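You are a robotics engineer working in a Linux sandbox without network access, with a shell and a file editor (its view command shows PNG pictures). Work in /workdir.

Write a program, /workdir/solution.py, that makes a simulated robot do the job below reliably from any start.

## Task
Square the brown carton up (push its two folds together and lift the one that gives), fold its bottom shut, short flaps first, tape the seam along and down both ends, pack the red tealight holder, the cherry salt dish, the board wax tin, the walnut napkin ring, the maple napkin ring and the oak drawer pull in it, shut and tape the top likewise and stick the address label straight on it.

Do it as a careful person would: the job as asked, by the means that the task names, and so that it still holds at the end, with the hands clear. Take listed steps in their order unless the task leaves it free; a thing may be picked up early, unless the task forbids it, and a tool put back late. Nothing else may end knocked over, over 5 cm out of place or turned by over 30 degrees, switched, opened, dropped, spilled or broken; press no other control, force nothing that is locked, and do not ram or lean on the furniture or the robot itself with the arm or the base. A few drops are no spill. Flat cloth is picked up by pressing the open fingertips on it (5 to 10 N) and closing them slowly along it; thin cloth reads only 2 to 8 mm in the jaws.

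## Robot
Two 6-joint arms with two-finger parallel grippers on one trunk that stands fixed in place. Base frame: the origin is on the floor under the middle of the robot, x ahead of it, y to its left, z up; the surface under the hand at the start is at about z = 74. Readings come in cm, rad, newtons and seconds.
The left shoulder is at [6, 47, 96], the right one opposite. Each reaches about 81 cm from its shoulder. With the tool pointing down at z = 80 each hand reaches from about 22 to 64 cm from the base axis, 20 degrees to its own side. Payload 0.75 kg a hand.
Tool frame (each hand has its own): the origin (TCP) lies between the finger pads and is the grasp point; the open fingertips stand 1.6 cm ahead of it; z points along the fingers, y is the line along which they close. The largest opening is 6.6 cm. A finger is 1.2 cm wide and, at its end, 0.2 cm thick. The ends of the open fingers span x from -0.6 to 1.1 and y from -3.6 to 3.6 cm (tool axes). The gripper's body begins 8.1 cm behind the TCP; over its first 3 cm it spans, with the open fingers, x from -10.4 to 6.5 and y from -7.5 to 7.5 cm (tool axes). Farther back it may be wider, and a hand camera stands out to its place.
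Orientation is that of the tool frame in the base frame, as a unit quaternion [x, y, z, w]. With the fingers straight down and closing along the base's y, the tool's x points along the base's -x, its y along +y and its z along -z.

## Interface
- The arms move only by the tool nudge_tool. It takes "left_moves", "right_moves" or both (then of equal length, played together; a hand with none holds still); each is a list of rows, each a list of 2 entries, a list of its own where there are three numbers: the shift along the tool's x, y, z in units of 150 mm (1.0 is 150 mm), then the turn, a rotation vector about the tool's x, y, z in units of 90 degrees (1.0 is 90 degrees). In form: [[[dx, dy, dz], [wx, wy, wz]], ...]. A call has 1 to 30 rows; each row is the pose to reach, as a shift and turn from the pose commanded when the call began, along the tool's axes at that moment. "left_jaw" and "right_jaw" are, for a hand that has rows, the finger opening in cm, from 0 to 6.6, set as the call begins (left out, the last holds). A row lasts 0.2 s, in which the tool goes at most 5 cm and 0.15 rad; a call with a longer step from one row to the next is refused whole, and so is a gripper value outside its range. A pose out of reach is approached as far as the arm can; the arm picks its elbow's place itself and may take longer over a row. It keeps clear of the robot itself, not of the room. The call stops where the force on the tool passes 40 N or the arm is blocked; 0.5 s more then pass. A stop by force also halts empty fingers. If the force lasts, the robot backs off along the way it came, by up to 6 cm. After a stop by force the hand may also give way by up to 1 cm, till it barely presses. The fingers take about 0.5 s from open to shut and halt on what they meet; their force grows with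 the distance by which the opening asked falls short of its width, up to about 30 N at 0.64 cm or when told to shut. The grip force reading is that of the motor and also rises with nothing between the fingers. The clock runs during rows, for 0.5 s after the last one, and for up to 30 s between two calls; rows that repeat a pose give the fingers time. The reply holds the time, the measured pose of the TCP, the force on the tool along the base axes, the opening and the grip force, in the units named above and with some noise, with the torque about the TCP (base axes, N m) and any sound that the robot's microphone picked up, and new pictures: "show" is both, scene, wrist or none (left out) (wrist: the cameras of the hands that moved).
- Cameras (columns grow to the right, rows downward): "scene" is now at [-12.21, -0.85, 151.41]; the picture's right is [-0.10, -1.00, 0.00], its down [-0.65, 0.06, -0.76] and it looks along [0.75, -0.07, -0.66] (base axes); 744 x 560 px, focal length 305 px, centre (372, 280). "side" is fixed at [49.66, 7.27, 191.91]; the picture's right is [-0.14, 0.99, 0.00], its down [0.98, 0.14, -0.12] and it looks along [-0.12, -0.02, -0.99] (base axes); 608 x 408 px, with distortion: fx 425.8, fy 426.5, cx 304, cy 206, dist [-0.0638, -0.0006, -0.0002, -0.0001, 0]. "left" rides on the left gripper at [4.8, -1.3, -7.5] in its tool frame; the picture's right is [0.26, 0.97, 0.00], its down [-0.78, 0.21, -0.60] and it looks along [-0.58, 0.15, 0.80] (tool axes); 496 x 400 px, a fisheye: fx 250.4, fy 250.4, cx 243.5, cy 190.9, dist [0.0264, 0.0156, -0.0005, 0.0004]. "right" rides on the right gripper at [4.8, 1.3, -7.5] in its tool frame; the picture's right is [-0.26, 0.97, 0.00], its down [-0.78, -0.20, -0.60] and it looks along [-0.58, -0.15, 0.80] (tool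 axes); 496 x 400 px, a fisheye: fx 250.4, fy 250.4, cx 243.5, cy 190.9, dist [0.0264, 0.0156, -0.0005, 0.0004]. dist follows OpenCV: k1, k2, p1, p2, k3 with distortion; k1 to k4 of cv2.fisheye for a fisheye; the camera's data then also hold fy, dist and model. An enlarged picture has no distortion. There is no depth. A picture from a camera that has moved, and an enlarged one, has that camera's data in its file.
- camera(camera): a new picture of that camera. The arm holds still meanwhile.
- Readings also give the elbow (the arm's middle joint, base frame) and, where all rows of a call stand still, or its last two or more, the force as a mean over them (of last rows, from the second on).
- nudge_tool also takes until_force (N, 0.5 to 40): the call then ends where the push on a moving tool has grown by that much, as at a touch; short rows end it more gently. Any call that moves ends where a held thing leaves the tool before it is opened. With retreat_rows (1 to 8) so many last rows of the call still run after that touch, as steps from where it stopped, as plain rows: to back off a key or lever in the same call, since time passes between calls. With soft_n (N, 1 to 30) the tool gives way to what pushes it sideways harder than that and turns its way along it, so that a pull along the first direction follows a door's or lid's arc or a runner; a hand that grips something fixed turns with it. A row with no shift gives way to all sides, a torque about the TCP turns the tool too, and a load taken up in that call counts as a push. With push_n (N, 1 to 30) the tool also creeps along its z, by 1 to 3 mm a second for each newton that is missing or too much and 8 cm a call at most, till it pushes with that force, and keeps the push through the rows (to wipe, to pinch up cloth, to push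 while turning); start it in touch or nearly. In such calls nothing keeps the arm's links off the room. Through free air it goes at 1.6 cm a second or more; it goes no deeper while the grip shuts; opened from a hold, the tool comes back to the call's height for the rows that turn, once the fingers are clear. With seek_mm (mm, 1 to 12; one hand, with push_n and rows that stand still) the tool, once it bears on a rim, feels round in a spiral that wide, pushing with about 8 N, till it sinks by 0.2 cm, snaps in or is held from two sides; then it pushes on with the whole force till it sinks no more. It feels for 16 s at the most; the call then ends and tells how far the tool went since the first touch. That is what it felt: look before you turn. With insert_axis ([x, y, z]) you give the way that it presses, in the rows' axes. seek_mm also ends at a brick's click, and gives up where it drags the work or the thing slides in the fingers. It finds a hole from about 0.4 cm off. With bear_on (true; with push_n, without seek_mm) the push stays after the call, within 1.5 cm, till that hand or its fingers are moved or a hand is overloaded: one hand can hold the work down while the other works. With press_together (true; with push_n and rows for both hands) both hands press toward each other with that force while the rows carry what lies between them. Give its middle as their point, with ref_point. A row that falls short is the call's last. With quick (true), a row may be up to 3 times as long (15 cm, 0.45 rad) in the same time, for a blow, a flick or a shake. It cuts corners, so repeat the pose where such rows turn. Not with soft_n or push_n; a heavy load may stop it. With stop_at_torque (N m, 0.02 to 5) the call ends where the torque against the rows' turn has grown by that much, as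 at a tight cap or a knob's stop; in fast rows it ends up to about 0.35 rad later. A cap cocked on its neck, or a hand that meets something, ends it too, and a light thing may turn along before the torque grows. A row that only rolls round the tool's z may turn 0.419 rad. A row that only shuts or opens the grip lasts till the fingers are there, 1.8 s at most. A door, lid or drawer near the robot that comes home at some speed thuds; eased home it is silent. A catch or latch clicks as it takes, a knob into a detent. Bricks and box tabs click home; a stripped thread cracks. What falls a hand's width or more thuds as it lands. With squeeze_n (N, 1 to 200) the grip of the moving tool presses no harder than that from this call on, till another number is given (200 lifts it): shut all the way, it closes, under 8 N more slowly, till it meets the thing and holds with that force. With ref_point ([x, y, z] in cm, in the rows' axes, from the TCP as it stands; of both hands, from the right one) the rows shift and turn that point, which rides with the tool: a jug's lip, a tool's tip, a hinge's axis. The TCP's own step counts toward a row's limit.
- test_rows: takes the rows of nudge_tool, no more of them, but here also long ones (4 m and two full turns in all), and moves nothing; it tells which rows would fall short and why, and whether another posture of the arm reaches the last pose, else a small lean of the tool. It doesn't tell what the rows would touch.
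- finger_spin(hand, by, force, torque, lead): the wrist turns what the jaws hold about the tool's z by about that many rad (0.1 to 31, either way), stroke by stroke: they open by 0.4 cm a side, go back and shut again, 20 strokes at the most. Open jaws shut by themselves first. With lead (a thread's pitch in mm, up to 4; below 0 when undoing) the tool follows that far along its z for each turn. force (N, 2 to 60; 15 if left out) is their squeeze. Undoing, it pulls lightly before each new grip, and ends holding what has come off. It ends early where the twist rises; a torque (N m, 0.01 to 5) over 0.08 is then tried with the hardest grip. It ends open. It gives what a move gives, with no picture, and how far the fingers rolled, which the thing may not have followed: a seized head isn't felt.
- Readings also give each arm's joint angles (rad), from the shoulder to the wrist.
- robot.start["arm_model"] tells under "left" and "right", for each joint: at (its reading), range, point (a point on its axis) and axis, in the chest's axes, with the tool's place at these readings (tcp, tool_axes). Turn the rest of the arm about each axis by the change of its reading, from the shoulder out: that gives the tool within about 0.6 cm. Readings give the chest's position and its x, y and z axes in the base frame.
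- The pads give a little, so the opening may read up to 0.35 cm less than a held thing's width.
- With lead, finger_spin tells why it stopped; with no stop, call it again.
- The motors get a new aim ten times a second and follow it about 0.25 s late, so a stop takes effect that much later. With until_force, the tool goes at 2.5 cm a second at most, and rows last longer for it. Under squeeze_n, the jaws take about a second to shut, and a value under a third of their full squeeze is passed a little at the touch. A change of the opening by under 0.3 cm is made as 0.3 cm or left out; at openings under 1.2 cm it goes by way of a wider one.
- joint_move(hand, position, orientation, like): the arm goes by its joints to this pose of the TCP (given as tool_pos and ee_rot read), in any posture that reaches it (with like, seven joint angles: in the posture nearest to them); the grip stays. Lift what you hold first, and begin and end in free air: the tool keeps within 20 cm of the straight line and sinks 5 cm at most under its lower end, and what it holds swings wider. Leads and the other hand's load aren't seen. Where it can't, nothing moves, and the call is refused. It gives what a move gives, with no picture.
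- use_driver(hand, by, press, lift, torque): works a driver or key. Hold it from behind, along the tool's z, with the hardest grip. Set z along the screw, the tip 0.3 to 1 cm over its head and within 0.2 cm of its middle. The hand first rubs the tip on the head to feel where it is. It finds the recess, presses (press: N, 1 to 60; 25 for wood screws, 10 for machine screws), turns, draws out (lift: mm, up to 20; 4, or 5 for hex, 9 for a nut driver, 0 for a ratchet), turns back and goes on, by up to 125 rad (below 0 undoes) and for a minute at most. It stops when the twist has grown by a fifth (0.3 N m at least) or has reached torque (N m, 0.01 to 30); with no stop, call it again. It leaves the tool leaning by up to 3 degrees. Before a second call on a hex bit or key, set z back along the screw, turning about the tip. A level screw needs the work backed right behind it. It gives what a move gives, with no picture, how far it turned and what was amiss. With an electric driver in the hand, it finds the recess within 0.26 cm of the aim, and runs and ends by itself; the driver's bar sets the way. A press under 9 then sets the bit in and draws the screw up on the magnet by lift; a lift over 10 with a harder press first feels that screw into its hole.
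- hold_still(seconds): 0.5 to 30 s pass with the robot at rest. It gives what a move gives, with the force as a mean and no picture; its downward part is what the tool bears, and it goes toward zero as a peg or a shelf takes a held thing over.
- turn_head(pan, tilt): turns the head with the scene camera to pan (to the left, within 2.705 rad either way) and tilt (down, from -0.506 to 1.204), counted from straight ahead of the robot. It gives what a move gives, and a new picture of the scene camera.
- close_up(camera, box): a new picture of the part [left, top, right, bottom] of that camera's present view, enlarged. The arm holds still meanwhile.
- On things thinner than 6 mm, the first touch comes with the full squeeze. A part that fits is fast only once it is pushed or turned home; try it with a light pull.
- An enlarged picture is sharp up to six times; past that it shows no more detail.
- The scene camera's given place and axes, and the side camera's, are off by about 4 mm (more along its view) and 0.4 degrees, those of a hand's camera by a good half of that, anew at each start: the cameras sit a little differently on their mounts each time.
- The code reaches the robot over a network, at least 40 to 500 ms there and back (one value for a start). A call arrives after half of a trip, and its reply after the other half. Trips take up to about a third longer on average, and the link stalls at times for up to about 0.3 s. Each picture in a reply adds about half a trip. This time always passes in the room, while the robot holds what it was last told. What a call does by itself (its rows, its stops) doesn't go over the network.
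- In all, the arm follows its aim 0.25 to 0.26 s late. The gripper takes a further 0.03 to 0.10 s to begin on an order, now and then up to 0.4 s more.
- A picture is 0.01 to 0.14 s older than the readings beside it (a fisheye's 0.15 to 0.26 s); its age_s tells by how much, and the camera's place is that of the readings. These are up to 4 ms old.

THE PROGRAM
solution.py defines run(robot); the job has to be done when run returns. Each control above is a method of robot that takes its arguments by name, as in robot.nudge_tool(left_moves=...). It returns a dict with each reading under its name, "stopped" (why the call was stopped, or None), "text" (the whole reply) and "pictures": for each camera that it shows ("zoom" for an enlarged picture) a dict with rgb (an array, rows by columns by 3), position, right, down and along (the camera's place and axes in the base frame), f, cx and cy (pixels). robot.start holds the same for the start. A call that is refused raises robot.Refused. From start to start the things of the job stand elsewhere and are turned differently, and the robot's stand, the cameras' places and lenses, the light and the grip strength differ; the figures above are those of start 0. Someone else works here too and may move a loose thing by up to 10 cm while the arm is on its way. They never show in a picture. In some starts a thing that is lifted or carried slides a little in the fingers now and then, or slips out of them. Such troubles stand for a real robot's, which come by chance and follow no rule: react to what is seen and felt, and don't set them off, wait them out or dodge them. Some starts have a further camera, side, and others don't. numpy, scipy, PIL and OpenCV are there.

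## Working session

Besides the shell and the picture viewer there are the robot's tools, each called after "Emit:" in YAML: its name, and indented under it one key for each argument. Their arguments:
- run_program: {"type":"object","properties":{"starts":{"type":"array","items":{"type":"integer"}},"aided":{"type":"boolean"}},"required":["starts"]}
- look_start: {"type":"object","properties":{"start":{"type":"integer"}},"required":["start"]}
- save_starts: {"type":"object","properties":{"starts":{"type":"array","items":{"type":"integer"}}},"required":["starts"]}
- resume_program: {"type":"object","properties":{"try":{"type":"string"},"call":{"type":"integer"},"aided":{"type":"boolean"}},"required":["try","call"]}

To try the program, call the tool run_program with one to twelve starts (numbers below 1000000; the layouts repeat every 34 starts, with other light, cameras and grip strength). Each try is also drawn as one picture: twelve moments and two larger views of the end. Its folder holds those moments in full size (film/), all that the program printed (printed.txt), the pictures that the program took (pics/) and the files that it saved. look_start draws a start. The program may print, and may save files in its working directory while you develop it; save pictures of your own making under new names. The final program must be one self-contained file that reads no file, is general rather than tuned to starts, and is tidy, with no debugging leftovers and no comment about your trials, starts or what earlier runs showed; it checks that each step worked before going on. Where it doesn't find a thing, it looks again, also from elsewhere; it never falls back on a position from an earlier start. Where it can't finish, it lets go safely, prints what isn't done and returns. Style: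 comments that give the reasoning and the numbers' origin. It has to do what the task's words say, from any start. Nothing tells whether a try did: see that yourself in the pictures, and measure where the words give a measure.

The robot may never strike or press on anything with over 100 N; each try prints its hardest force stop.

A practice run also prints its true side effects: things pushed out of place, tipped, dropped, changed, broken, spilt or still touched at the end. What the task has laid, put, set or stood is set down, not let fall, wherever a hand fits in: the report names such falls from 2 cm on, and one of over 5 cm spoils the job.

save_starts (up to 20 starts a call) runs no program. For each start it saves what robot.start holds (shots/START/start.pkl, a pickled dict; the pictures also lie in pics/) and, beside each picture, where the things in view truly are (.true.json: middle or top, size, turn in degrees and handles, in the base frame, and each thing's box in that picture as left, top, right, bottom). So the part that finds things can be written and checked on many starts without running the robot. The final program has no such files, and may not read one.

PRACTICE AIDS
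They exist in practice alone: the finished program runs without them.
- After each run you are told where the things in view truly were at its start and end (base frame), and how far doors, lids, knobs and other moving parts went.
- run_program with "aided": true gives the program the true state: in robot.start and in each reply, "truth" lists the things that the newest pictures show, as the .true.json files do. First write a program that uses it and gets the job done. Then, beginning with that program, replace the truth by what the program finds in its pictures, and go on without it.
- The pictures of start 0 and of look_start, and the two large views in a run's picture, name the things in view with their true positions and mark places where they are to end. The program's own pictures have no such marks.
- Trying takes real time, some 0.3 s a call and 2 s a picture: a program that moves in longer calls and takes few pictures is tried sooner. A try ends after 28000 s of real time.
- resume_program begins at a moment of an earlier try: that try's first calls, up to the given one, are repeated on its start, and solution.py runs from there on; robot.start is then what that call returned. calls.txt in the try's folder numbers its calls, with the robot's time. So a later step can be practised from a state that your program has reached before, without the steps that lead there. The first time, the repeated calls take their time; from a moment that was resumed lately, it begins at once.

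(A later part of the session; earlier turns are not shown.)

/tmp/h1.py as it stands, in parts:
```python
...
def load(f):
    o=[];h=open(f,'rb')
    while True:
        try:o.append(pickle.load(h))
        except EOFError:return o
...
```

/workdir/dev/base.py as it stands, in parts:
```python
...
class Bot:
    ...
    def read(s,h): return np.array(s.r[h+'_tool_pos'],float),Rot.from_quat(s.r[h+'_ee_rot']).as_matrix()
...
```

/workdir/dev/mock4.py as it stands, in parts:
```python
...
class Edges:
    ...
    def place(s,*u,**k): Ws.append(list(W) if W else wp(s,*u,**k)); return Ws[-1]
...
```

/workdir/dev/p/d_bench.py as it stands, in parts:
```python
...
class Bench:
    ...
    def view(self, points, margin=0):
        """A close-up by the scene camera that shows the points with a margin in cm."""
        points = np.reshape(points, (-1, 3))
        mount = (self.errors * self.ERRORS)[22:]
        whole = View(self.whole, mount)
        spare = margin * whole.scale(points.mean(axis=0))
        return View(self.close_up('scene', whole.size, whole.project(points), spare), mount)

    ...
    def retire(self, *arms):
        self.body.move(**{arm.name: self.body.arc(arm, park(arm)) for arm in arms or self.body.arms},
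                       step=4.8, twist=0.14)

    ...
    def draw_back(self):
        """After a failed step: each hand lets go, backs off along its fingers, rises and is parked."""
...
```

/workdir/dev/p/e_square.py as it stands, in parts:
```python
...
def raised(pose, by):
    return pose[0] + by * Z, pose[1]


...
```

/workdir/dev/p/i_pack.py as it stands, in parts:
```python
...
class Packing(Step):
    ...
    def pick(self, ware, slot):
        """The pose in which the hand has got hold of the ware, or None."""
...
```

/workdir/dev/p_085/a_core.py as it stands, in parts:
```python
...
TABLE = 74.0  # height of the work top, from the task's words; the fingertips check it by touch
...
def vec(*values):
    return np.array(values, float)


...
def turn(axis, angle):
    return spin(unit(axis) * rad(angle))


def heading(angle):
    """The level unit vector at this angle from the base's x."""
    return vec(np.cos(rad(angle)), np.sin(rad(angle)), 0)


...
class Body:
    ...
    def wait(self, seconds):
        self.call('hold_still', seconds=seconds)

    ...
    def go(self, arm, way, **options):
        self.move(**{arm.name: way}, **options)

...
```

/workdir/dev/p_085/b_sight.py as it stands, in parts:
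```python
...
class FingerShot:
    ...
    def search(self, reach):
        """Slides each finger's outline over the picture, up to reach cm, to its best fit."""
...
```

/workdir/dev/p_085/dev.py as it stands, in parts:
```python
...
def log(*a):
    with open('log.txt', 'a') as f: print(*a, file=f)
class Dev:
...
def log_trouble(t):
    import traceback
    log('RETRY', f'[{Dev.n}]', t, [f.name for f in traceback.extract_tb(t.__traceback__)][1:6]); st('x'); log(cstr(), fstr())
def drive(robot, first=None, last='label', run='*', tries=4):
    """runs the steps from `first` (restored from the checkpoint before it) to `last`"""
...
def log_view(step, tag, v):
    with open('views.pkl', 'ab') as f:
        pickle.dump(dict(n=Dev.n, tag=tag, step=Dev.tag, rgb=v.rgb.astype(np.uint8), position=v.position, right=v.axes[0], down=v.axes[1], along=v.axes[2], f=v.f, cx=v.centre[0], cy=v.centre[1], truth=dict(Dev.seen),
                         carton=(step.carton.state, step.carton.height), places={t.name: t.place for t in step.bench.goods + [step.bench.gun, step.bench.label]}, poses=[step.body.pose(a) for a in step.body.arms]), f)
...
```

```bash
cd /workdir; sed -n 1,411p dev/p/c_things.py
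```

```text
# ---------------------------------------------------------------------------------------------
# Finding things by their edges
# ---------------------------------------------------------------------------------------------

class Edges:
    """How well strokes in space agree with the edges in a picture.

    A stroke is a pair of points close together on an edge of a thing. Each pixel holds its edge's
    direction as (cos, sin) of twice the angle, so the lighter side doesn't matter. Its length
    levels off toward 1 above the contrast of wood grain, so one strong edge outweighs nothing.
    """

    GRAIN = 0.002  # squared step of the log colour from pixel to pixel that counts half

    def __init__(self, view):
        self.view = view
        down, right = np.gradient(blurred(np.log(view.rgb + 10), 1.0), axis=(0, 1))
        field = np.dstack([(right ** 2 - down ** 2).sum(axis=2), 2 * (right * down).sum(axis=2)])
        field /= np.linalg.norm(field, axis=2, keepdims=True) + self.GRAIN
        field[[0, -1]] = field[:, [0, -1]] = 0
        self.fields = {0: field}

    def agreement(self, strokes, blur=0):
        """From -1 to 1 for each stroke; blur, in pixels, lets near misses count."""
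        if blur not in self.fields:
            self.fields[blur] = blurred(self.fields[0], blur)
        ends = self.view.project(strokes)
        u, v = np.moveaxis(ends[..., 1, :] - ends[..., 0, :], -1, 0)
        found = sample(self.fields[blur], ends.mean(axis=-2))
        return (found[..., 0] * (v * v - u * u) - found[..., 1] * 2 * u * v) / (u * u + v * v + 1e-9)

    def sweep(self, strokes, shifts, blur):
        """The mean agreement of the strokes at each of many level shifts."""
        middles, ends = strokes.mean(axis=1), self.view.project(strokes)
        u, v = (ends[:, 1] - ends[:, 0]).T
        wanted = np.column_stack([v * v - u * u, -2 * u * v]) / (u * u + v * v + 1e-9)[:, None]
        self.agreement(strokes, blur)
        found = sample(self.fields[blur], self.view.project(middles + shifts[:, None]))
        return np.einsum('sij,ij->s', found, wanted) / len(strokes)


def level_grid(reach_x, reach_y, step):
    xs, ys = (np.arange(-int(r / step), int(r / step) + 1) * step for r in (reach_x, reach_y))
    return np.array([(x, y, 0) for x in xs for y in ys])


def climb(merit, start, steps, rounds=4):
    """Pattern search: tries each value a step up and down, and halves the steps when none helps."""
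    best, steps = np.array(start, float), np.array(steps, float)
    top = merit(best)
    for _ in range(rounds):
        for _ in range(12):
            before = top
            for change in np.diag(steps)[steps > 0]:
                for trial in (best + change, best - change):
                    value = merit(trial)
                    if value > top:
                        best, top = trial, value
                        break
            if top == before:
                break
        steps /= 2
    return best, top


def line(a, b, spacing=1.5):
    """Strokes along a straight edge."""
    a, b = np.asarray(a, float), np.asarray(b, float)
    count = max(1, round(np.linalg.norm(b - a) / spacing))
    shares = (np.arange(count)[:, None] + vec(0.4, 0.6)) / count
    return a + shares[..., None] * (b - a)


def circle(centre, radius, first=0, last=360, count=20):
    """Strokes along a level circle, or the part of it between two headings."""
    angles = rad(first + (last - first) * (np.arange(count)[:, None] + vec(0.4, 0.6)) / count)
    return centre + radius * np.stack([np.cos(angles), np.sin(angles), 0 * angles], -1)


def placed(points, x, y, yaw):
    """Points of a thing's own frame, with that frame set on the table."""
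    return points @ about_z(rad(yaw)).T + vec(x, y, TABLE)


# ---------------------------------------------------------------------------------------------
# The carton
# ---------------------------------------------------------------------------------------------

# The carton's make: inner length and width, the walls' height, the flaps' reach, the card's
# thickness. The short flaps' creases lie one card lower, so that they fold in under the long ones.
LENGTH, WIDTH, HEIGHT, FLAP, CARD = 22.0, 16.0, 10.1, 8.1, 0.35
LONG, SHORT = [0, 2], [1, 3]  # walls and their flaps, counted round the tube


class Carton:
    """The carton's place and shape.

    Its state is x, y, yaw, the angle between a long and a short wall, and how far each flap is
    folded in: four at the tube's upper or far end, then four at its lower or near end. It either
    lies on a long wall, or stands with its tube's middle at a height over the table.
    """

    def __init__(self, state, height=None):
        self.state, self.height = np.array(state, float), height
        self.fit = 0.0
        x, y, self.yaw, self.corner = self.state[:4]
        self.flaps = self.state[4:8]
        self.e = heading(self.yaw)  # along the long walls
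        self.n = left_of(self.e)
        if height is None:
            self.centre = vec(x, y, TABLE + CARD + WIDTH / 2 * np.sin(rad(self.corner)))
            self.axes = np.array([self.e, Z, self.n])
        else:
            self.centre = vec(x, y, TABLE + height)
            self.axes = np.array([self.e, self.n, Z])
        self.top = self.centre + (HEIGHT + CARD) / 2 * Z  # of a standing carton's shut flaps

    def changed(self, entries, values):
        state = self.state.copy()
        state[entries] = values
        return Carton(state, self.height)

    def variants(self):
        """What the carton may look like after a step that broke off."""
        if self.height is None:
            return [self.changed(3, corner) for corner in (2, *range(10, 91, 8))]
        return [self.changed([4, 5, 6, 7], flaps * 2)
                for flaps in ([-45, 0], [0, 0], [-30, 88], [0, 88], [52, 88], [90, 90])]

    def creases(self):
        """The tube's four inner corners, halfway along it."""
        long, short = LENGTH / 2 * X, WIDTH / 2 * heading(self.corner)
        corners = np.array([-long - short, long - short, long + short, short - long])
        return self.centre + corners @ self.axes

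    def panels(self):
        """Corners of the four walls and the eight flaps, in the middle of the card."""
        first = self.creases()
        along = np.roll(first, -1, axis=0) - first
        way = along / np.linalg.norm(along, axis=1, keepdims=True)
        tube = self.axes[2]
        out = np.cross(way, tube) * np.linalg.det(self.axes)
        first = first + out * CARD / 2
        half = HEIGHT / 2 - CARD * vec(0, 1, 0, 1)[:, None]
        quads = [np.stack([first - half * tube, first + along - half * tube,
                           first + along + half * tube, first + half * tube], 1)]
        for end, angles in ((1, self.state[4:8]), (-1, self.state[8:])):
            angles = rad(angles)[:, None]
            reach = FLAP * (end * tube * np.cos(angles) - out * np.sin(angles))
            a = first + end * half * tube + 0.3 * way  # flaps are cut 0.3 narrower on each side
            b = a + along - 0.6 * way
            quads.append(np.stack([a, b, b + reach, a + reach], 1))
        return np.concatenate(quads)

    def distance(self, points):
        """From each of the points to the nearest card."""
        quads = self.panels()
        offsets = points[..., None, :] - quads[:, 0]
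        for side in (quads[:, 1] - quads[:, 0], quads[:, 3] - quads[:, 0]):
            share = np.sum(offsets * side, axis=-1) / np.sum(side * side, axis=-1)
            offsets = offsets - np.clip(share, 0, 1)[..., None] * side
        return np.linalg.norm(offsets, axis=-1).min(axis=-1) - CARD / 2

    def tracing(self, camera):
        """The edges that a camera sees: each stroke's weights of the corners, and its panel."""
        quads = self.panels()
        weights = []
        for index, quad in enumerate(quads):
            if index < 4:
                sides = [1] if index % 2 or self.corner > 15 else []
            else:
                sides = [1, 2, 3] + [0] * int(abs(self.state[index]) > 15)
            for side in sides:
                a, b = 4 * index + side, 4 * index + (side + 1) % 4
                length = np.linalg.norm(quad[side] - quad[(side + 1) % 4])
                weights.append(line(np.eye(48)[a], np.eye(48)[b], 1.5 * np.sqrt(2) / length))
        weights = np.concatenate(weights)
        points = weights.mean(axis=1) @ quads.reshape(-1, 3)
        rays = camera - points
        rays /= np.linalg.norm(rays, axis=1, keepdims=True)
        seen = points[:, 0] + rays[:, 0] * (DECK_TOP - points[:, 2]) / rays[:, 2] > DECK_FRONT
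        for quad in quads:
            basis = np.linalg.inv([quad[1] - quad[0], quad[3] - quad[0],
                                   unit(np.cross(quad[1] - quad[0], quad[3] - quad[0]))])
            local, slope = (points - quad[0]) @ basis, rays @ basis
            distance = -local[:, 2] / (slope[:, 2] + 1e-12)
            hit = local[:, :2] + slope[:, :2] * distance[:, None]
            seen &= ~((distance > 0.25) & np.all((hit > 0) & (hit < 1), axis=1))
        weights = weights[seen]
        return weights, np.argmax(weights[:, 0], axis=1) // 4

    def strokes(self, weights):
        return weights @ self.panels().reshape(-1, 3)

    def flap_fit(self, edges, flap, angle):
        """How well an upper flap would fit the picture at an angle; a few strokes prove little."""
        carton = self.changed(4 + flap, angle)
        weights, panels = carton.tracing(edges.view.position)
        strokes = carton.strokes(weights[panels == 4 + flap])
        return edges.agreement(strokes, 1).sum() / (len(strokes) + 6) if len(strokes) else 0.0

    def refined(self, edges, entries, steps):
        """The same carton with some entries of its state fitted to a picture."""
        carton = self
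        for blur, share in ((3, 1), (1, 0.3)):
            weights = carton.tracing(edges.view.position)[0]

            def merit(values):
                return edges.agreement(self.changed(entries, values).strokes(weights), blur).mean()

            values, _ = climb(merit, carton.state[entries], np.multiply(steps, share), 3)
            carton = self.changed(entries, values)
        carton.fit = edges.agreement(carton.strokes(weights)).mean()
        return carton

    def located(self, edges, reach, turns):
        """The same carton, looked for within reach (x, y) of its place and at these turns."""
        shifts = level_grid(*reach, 1.0)
        blur = round(0.45 * edges.view.scale(self.centre))
        leads = []
        for by in turns:
            turned = self.changed(2, self.yaw + by)
            strokes = turned.strokes(turned.tracing(edges.view.position)[0])
            scores = edges.sweep(strokes[::2], shifts, blur)
            x, y = self.state[:2] + shifts[np.argmax(scores), :2]
            leads.append((scores.max(), x, y, turned.yaw))
        found = [self.changed([0, 1, 2], lead[1:]).refined(edges, [0, 1, 2], [0.5, 0.5, 1.5])
                 for lead in sorted(leads)[-4:]]
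        return max(found, key=lambda carton: carton.fit)


FLAT = [2] + [0] * 8  # the shape of the carton as it comes


# ---------------------------------------------------------------------------------------------
# The other things
# ---------------------------------------------------------------------------------------------

def block(low, high):
    return np.array(list(itertools.product(*zip(low, high))), float)


def lathed(*profile):
    """Points on a turned shape given as (radius, height) pairs."""
    return np.concatenate([circle(z * Z, r, count=24).mean(axis=1) for r, z in profile])


def rectangle(x0, x1, y0, y1, z):
    corners = [(x0, y0, z), (x1, y0, z), (x1, y1, z), (x0, y1, z)]
    return np.concatenate([line(a, b, 1.0) for a, b in zip(corners, corners[1:] + corners[:1])])


def silhouette(view, points):
    """Strokes round the outline of a convex thing."""
    hull = cv2.convexHull(view.project(points).astype(np.float32), returnPoints=False).ravel()
    return np.concatenate([line(points[a], points[b], 0.8) for a, b in zip(hull, np.roll(hull, -1))])


class Thing:
    """A rigid thing on the table, known by its outline, some marks on it and its tint.

    All points are in the thing's own frame, with z from its foot. A tint is the log of the
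    colour less that of the table's wood, as (red - green, blue - green, green).
    """

    def __init__(self, name, solid, marks, spots, tint, bulk, period=0, foot=0.0):
        self.name, self.solid, self.marks = name, solid, marks
        self.spots, self.tint = np.array(spots, float), vec(*tint)
        self.bulk = bulk      # rounded boxes that contain it: x from, to, y from, to, rounding, top
        self.period = period  # the turn after which it looks the same; 0 if it is round
        self.foot = foot      # height of what it stands on, over the table
        self.place = None     # x, y, yaw where it was last seen

    def at(self, points, place=None):
        place = self.place if place is None else place
        return placed(np.asarray(points, float), *place) + self.foot * Z

    def own(self, points, place):
        return (points - self.at(NONE, place)) @ about_z(rad(place[2]))

    def points(self, place=None):
        marks = self.marks.reshape(-1, 3)
        return self.at(marks if self.solid is None else np.concatenate([self.solid, marks]), place)

    def distance(self, points):
        """From each of the points to the thing; below 0 inside it."""
        own = self.own(points, self.place)
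        gaps = []
        for x0, x1, y0, y1, rounding, top in self.bulk:
            beyond = np.maximum((x0, y0) - own[..., :2], own[..., :2] - (x1, y1))
            aside = np.linalg.norm(np.maximum(beyond, 0), axis=-1) + np.minimum(beyond.max(axis=-1), 0)
            aside, above = aside - rounding, own[..., 2] - top
            gaps.append(np.where((aside > 0) & (above > 0), np.hypot(aside, above),
                                 np.maximum(aside, above)))
        return np.min(gaps, axis=0)

    def strokes(self, view, place):
        marks = self.at(self.marks, place)
        if self.solid is None:
            return marks
        return np.concatenate([silhouette(view, self.at(self.solid, place)), marks])

    def likeness(self, view, points):
        """How well the tint fits, from 0 to 1. Light and shade count less than hue."""
        off = (sample(view.tints(), view.project(points)) - self.tint) / vec(0.11, 0.11, 0.45)
        return np.exp(-0.5 * np.sum(off ** 2, axis=-1)).mean(axis=-1)

    def find(self, edges, near, reach):
        """Its best place within reach (x, y) of a point, and its merit there, from 0 to 1."""
        view, shifts = edges.view, level_grid(*reach, 0.7)
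        blur = round(0.3 * view.scale(vec(*near[:2], TABLE)))
        leads = []
        for yaw in np.arange(0, self.period, 5) if self.period else [0]:
            place = (*near[:2], yaw)
            likeness = self.likeness(view, self.at(self.spots, place) + shifts[:, None])
            likely = np.argsort(likeness)[-300:]
            scores = edges.sweep(self.strokes(view, place), shifts[likely], blur) * likeness[likely]
            leads += [(scores[i], *(near[:2] + shifts[likely[i], :2]), yaw)
                      for i in np.argsort(scores)[-3:]]
        found = [self.traced(edges, lead[1:]) for lead in sorted(leads)[-3:]]
        return max(((place, fit * np.sqrt(self.likeness(view, self.at(self.spots, place))))
                    for place, fit in found), key=lambda pair: pair[1])

    def traced(self, edges, place, stages=((3, 0.4), (1, 0.1))):
        """The nearby place that suits the edges best, by stages of (blur, step), and its fit."""
        for blur, step in stages:
            own = self.own(self.strokes(edges.view, place), place)
            place, _ = climb(lambda at: edges.agreement(self.at(own, at), blur).mean(), place,
                             [step, step, 5 * step * bool(self.period)], 3)
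        return place, edges.agreement(self.at(own, place)).mean()


BOARD = 1.2  # the goods wait on a board this thick


def ring_of_spots(radius, z):
    return circle(z * Z, radius, count=10).mean(axis=1)


def good(name, profile, mark, spot, tint):
    """A round ware, from its profile and the radii of a circle and of its tint on its top."""
    radius, top = max(r for r, _ in profile), profile[-1][1]
    marks = circle(top * Z, mark) if mark else np.zeros((0, 2, 3))
    return Thing(name, lathed(*profile), marks, ring_of_spots(spot, top), tint,
                 [(0, 0, 0, 0, radius, top)], foot=BOARD)


# Sizes and tints are those of the wares, the gun and the label as the scene camera shows them.
def make_goods():
    """In the task's order."""
    barrel = [(2.1, 0), (2.44, 1), (2.44, 2), (2.1, 3)]
    return [
        Thing('red tealight holder', block((-2.6, -2.6, 0), (2.6, 2.6, 3.4)), circle(3.4 * Z, 2),
              ring_of_spots(2.3, 3.4), (0.4, 0.19, -0.58), [(-2.6, 2.6, -2.6, 2.6, 0, 3.4)], 90, BOARD),
        good('cherry salt dish', [(2.1, 0), (2.77, 0.75), (2.77, 3)], 2.33, 2.55, (0.19, -0.02, -0.16)),
        good('board wax tin', [(2.6, 0), (2.7, 2.3)], 2.3, 1.8, (-0.4, 0.1, -0.3)),
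        good('walnut napkin ring', barrel, 1.68, 1.85, (-0.01, 0.17, -0.48)),
        good('maple napkin ring', barrel, 1.68, 1.85, (-0.11, 0.15, 0.24)),
        good('oak drawer pull', [(2.08, 2.9), (1.3, 3.5)], None, 1.0, (0, 0, -0.09))]


def make_board():
    spots = [(x, y, BOARD) for x in (-8.2, 0, 8.2) for y in (-12.2, -4.4, 4.4, 12.2)]
    return Thing('board of goods', None, rectangle(-9, 9, -13, 13, BOARD), spots,
                 (-0.28, 0.2, -0.35), [(-9, 9, -13, 13, 0, BOARD)], 180)


# The tape gun's frame is that in which it lies on its side plate: the origin is under the roll's
# hub, and x points from the handle to the roller.
ROLLER = vec(10.6, -6, 2.9)
HEAD = [lathed((5.4, 0.5), (5.4, 5.3)), lathed((1.22, 0.3), (1.22, 5.4)) + level(ROLLER),
        np.array([(-7.4, 1.4, 0), (-7.4, -4.3, 0), (10.1, -6.8, 0), (10.7, -5.9, 0), (3, 1.4, 0)])]
HANDLE = block((-18.85, -3.6, 1.7), (-6.2, -1.6, 4.5))
RED, ORANGE = (0.79, 0.2, -0.8), (0.24, -0.39, -0.42)  # of the handle and of the tape


def make_gun():
    marks = np.concatenate([circle(5.3 * Z, 3.75), circle(5.3 * Z, 5.4),
                            circle(ROLLER + 2.5 * Z, 1.22, count=10)])
    spots = list(ring_of_spots(2.5, 5.3)) + [(x, -2.6, 4.5) for x in range(-17, -7, 2)]
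    bulk = [(0, 0, 0, 0, 5.4, 5.8), (5, 10, -6, -2, 2, 5.8), (-18, -5, -2.6, -2.6, 1.2, 4.7),
            (-7, -4, -2, 2, 0, 0.5)]
    return Thing('tape gun', HANDLE, marks, spots, RED, bulk, 360)


class FallenGun(Thing):
    """The gun at rest with its axes turned, known by the outlines of its parts."""

    def __init__(self, axes):
        self.axes = axes
        self.lift = -(np.concatenate(HEAD + [HANDLE]) @ axes[2]).min() * Z
        self.parts = [self.lying(part) for part in HEAD + [HANDLE]]
        spots = [*ring_of_spots(5, 2.9), ROLLER - Z, ROLLER + Z] + [(x, -2.6, 3.1) for x in range(-18, -7, 2)]
        super().__init__('tape gun', np.concatenate(self.parts), np.zeros((0, 2, 3)), self.lying(spots),
                         [ORANGE] * 12 + [RED] * 6, [], 360)

    def lying(self, points):
        return np.asarray(points, float) @ self.axes.T + self.lift

    def strokes(self, view, place):
        return np.concatenate([silhouette(view, self.at(part, place)) for part in self.parts])


def make_label():
    """The label in its feeder: origin under the label's middle, its free end toward -x."""
    marks = np.concatenate([rectangle(-5, 5, -3.5, 3.5, 7.5), rectangle(-2.6, 9.15, -5.9, 5.9, 7.3)[12:36]])
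    spots = [(x, y, 7.5) for x in (-4.5, -1, 1.5, 4.5) for y in (-3.1, 3.1)]
    return Thing('address label', None, marks, spots, (-0.17, 0.26, 0.56),
                 [(-5, 9.3, -6, 6, 0, 7.6)], 360)
```

```bash
cd /workdir; ls runs/093_start37/pics/*.png | tail -32 | tr '\n' ' '; python3 - <<'E'
import pickle
h=open('/workdir/runs/093_start37/pics.pkl','rb')
o=[]
while True:
    try:o.append(pickle.load(h))
    except EOFError:break
for x in o:
    if 255<x['n']<277: print(x['n'],x['truth'].get('board wax tin'))
E
```

```text
runs/093_start37/pics/191_zoom.png runs/093_start37/pics/213_zoom.png runs/093_start37/pics/214_zoom.png runs/093_start37/pics/232_zoom.png runs/093_start37/pics/235_zoom.png runs/093_start37/pics/255_zoom.png runs/093_start37/pics/264_zoom.png runs/093_start37/pics/271_zoom.png runs/093_start37/pics/273_zoom.png runs/093_start37/pics/277_zoom.png runs/093_start37/pics/287_zoom.png runs/093_start37/pics/290_zoom.png runs/093_start37/pics/301_zoom.png runs/093_start37/pics/304_zoom.png runs/093_start37/pics/313_zoom.png runs/093_start37/pics/315_zoom.png runs/093_start37/pics/316_zoom.png runs/093_start37/pics/318_zoom.png runs/093_start37/pics/320_zoom.png runs/093_start37/pics/325_zoom.png runs/093_start37/pics/327_zoom.png runs/093_start37/pics/328_zoom.png runs/093_start37/pics/330_zoom.png runs/093_start37/pics/332_zoom.png runs/093_start37/pics/338_zoom.png runs/093_start37/pics/340_zoom.png runs/093_start37/pics/341_zoom.png runs/093_start37/pics/343_zoom.png runs/093_start37/pics/345_zoom.png runs/093_start37/pics/350_zoom.png runs/093_start37/pics/352_zoom.png runs/093_start37/pics/361_zoom.png 256 {'name': 'board wax tin', 'centre': [46.4, 44.6, 76.3], 'size': [5.5, 5.5, 2.3], 'yaw': -5.0, 'tilt': 0, 'foot_top_z': [75.2, 77.5]}
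259 {'name': 'board wax tin', 'centre': [46.4, 44.6, 76.3], 'size': [5.5, 5.5, 2.3], 'yaw': -5.0, 'tilt': 0, 'foot_top_z': [75.2, 77.5]}
267 {'name': 'board wax tin', 'centre': [49.8, 45.2, 76.3], 'size': [5.5, 5.5, 2.3], 'yaw': -117.0, 'tilt': 180, 'foot_top_z': [75.2, 77.5]}
269 {'name': 'board wax tin', 'centre': [49.8, 45.2, 76.3], 'size': [5.5, 5.5, 2.3], 'yaw': -117.0, 'tilt': 180, 'foot_top_z': [75.2, 77.5]}
270 {'name': 'board wax tin', 'centre': [49.8, 45.2, 76.3], 'size': [5.5, 5.5, 2.3], 'yaw': -117.0, 'tilt': 180, 'foot_top_z': [75.2, 77.5]}
272 {'name': 'board wax tin', 'centre': [49.8, 45.2, 76.3], 'size': [5.5, 5.5, 2.3], 'yaw': -117.0, 'tilt': 180, 'foot_top_z': [75.2, 77.5]}
274 {'name': 'board wax tin', 'centre': [49.8, 45.2, 76.3], 'size': [5.5, 5.5, 2.3], 'yaw': -117.0, 'tilt': 180, 'foot_top_z': [75.2, 77.5]}
```

View /workdir/runs/093_start37/pics/315_zoom.png

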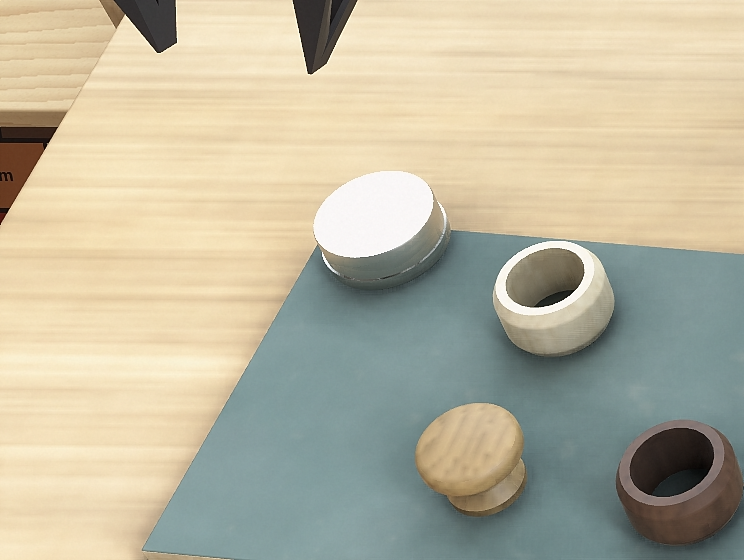

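```bash
cd /workdir; cat > /tmp/w1.py <<'E'
import pickle,re,glob
def load(f):
    o=[];h=open(f,'rb')
    while True:
        try:o.append(pickle.load(h))
        except EOFError:return o
for d in sorted(glob.glob('runs/0[789]*')):
    try: L=open(d+'/log.txt').read()
    except: continue
    for m in re.finditer(r'\[(\d+)\] stopped: stopped in row (\d+) \(left hand\): the held thing left',L):
        n=int(m.group(1)); w=re.findall(r'\[(\d+)\] ([a-z ]+): l lag',L[:m.start()])[-1]
        tip=re.search(r'l tip=(\S+)',L[m.end():])
        P=load(d+'/pics.pkl'); a=[x for x in P if x['n']>n][:3]; b=[x for x in P if x['n']<n][-1]
        t=a[-1]['truth'].get(w[1]) if a else None
        print(d,w,n,'row',m.group(2),tip and tip.group(1),'from',b['truth'].get(w[1],{}).get('centre'),'to',t and (t['centre'],t['tilt']))
E
python3 /tmp/w1.py; cat dev/p/x7.py; grep -n "== spread" runs/093_*/log.txt
```

```text
runs/079_start21 ('287', 'red tealight holder') 288 row 3 68.1,25.2,82.6 from [66.1, 24.7, 76.9] to ([65.9, 24.4, 76.9], 0)
runs/079_start21 ('373', 'board wax tin') 374 row 5 65.1,16.7,87.6 from [63.4, 16.3, 76.3] to None
runs/083_start21 ('230', 'red tealight holder') 231 row 5 66.5,24.5,86.2 from [66.1, 24.7, 76.9] to ([65.7, 24.7, 76.9], 0)
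runs/083_start21 ('256', 'cherry salt dish') 257 row 5 47.1,21.8,87.3 from [46.9, 21.7, 76.7] to ([46.8, 22.1, 76.7], 0)
runs/084_start13 ('256', 'walnut napkin ring') 257 row 5 42.2,46.2,89.2 from [42.1, 46.5, 76.7] to ([42.4, 46.2, 76.7], 0)
runs/087_start20 ('297', 'red tealight holder') 298 row 5 44.0,26.5,87.8 from [43.9, 26.4, 76.9] to ([45.0, 26.6, 76.9], 0)
runs/091_start14 ('251', 'board wax tin') 252 row 5 35.4,41.7,87.2 from [35.4, 41.6, 76.3] to ([35.7, 41.3, 76.3], 0)
runs/092_start1 ('230', 'cherry salt dish') 231 row 5 49.4,40.2,88.5 from [50.1, 39.9, 76.7] to ([50.1, 40.1, 76.7], 0)
runs/092_start1 ('286', 'maple napkin ring') 287 row 5 55.4,33.7,87.8 from [55.9, 33.4, 76.7] to ([56.0, 33.3, 76.7], 0)
runs/093_start37 ('261', 'board wax tin') 262 row 7 46.9,44.4,95.0 from [46.4, 44.6, 76.3] to ([49.8, 45.2, 76.3], 180)
runs/093_start56 ('209', 'shunted') 227 row 1 64.0,46.6,77.6 from None to None
def drops(bench, t):
    body, right, gun = bench.body, bench.body.right, bench.gun; Dev.tag = 'drops'
    rng = np.random.default_rng(int(abs(gun.place[0]) * 1000))
    for k in range(4):
        try:
            c = bench.carton
            t.make_ready(); t.grip_gun(t.HELD); t.lift_gun()
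            way = [right.aim, t.near_seam(17, -16, 1, 70), t.near_seam(17, -4, 4, 87), t.near_seam(17, 0, 3, 88), t.near_seam(14.1, 0, -5, 94), t.near_seam(13.1, 0, -5, 105)]
            u = rng.uniform(0, 4.99); i = int(u); a, b = way[i], way[i + 1]
            mid = lambda s: (a[0] + (b[0] - a[0]) * s, a[1] @ spin(spin_of(a[1].T @ b[1]) * s))
            body.go(right, way[1:i + 1] + [mid(u - i)], step=2.5, twist=0.06)
            log('DROP', round(u, 2))
            with suppress(Halted): body.go(right, mid(min(u - i + 0.15, 1)), step=1.5, twist=0.06, hold=3, right_jaw=3.2)
            body.jaws(right, 0)
            t.return_gun()
            for _ in range(2):
                if t.fell_at is not None or np.abs(gun.place - t.home)[:2].max() > 2:
                    try: bench.draw_back(); t.slide_home(); break
                    except Trouble as x: log_trouble(x)
            if t.fell_at is not None: log('LOST', Dev.n); break
            bench.see_carton(reach=4); log('BACK', Dev.n, cstr())
        except Trouble as x:
            log_trouble(x); break
_init = Taping.__init__
def init(self, bench): _init(self, bench); Dev.taping = self
Taping.__init__ = init
def run(robot):
    bench = drive(robot, last='tape1', tries=3)
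    try: drops(bench, Dev.taping); bench.draw_back()
    except Exception:
        import traceback; log('CRASH', traceback.format_exc())
runs/093_start26/log.txt:90:== spread at call 209
runs/093_start30/log.txt:92:== spread at call 215
runs/093_start35/log.txt:91:== spread at call 212
runs/093_start36/log.txt:93:== spread at call 218
runs/093_start37/log.txt:96:== spread at call 228
runs/093_start38/log.txt:92:== spread at call 214
runs/093_start47/log.txt:91:== spread at call 212
runs/093_start53/log.txt:118:== spread at call 254
runs/093_start56/log.txt:94:== spread at call 220
runs/093_start60/log.txt:122:== spread at call 274
runs/093_start64/log.txt:89:== spread at call 206
runs/093_start66/log.txt:95:== spread at call 226
```

```bash
cd /workdir/dev/p; cat > x10.py <<'E'
def run(robot):
    bench = drive(robot, last='seen'); body, left = bench.body, bench.body.left; Dev.tag = 'drops'
    pk = Packing(bench); rng = np.random.default_rng(int(abs(bench.gun.place[0]) * 1000))
    todo = list(bench.goods)
    for rnd in range(3):
        for ware in list(todo):
            try:
                slot = pk.SLOTS[ware.name]
                pose = next(filter(None, (pk.pick(ware, slot) for _ in range(2))), None)
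                if pose is None: log('NOPICK', ware.name); todo.remove(ware); continue
                h = rng.uniform(9, 18); tilt = rng.uniform(0, 15 + 12 * rnd); ax = heading(rng.uniform(0, 360))
                R = turn(ax, tilt) @ pose[1]
                body.go(left, [raised(pose, 6), (pose[0] + (h - 2) * Z, R)], step=3)
                with suppress(Halted): body.go(left, (pose[0] + (h + 3) * Z, R), step=2, left_jaw=6.6, hold=3)
                body.wait(2); bench.retire(left)
                log_view(pk, 'drop ' + ware.name, bench.view(vec(*ware.place[:2], TABLE), 16))
                t = Dev.truth.get(ware.name)
                log('DROP', ware.name, f'h {h:.0f} tilt {tilt:.0f} ->', t and (t['tilt'], t['foot_top_z'], round(np.linalg.norm(np.subtract(t['centre'][:2], ware.place[:2])), 1)))
                if t is None or t['tilt'] > 10 and not ('ring' in ware.name and t['tilt'] > 170): todo.remove(ware)
                else: ware.place = vec(*t['centre'][:2], t['yaw'])
            except Trouble as x:
                log_trouble(x); todo.remove(ware); bench.draw_back()
            except Exception:
                import traceback; log('CRASH', traceback.format_exc()); return
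E
./mk [a-w]_*.py dev.py x10.py
```

```text
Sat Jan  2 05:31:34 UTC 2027
```

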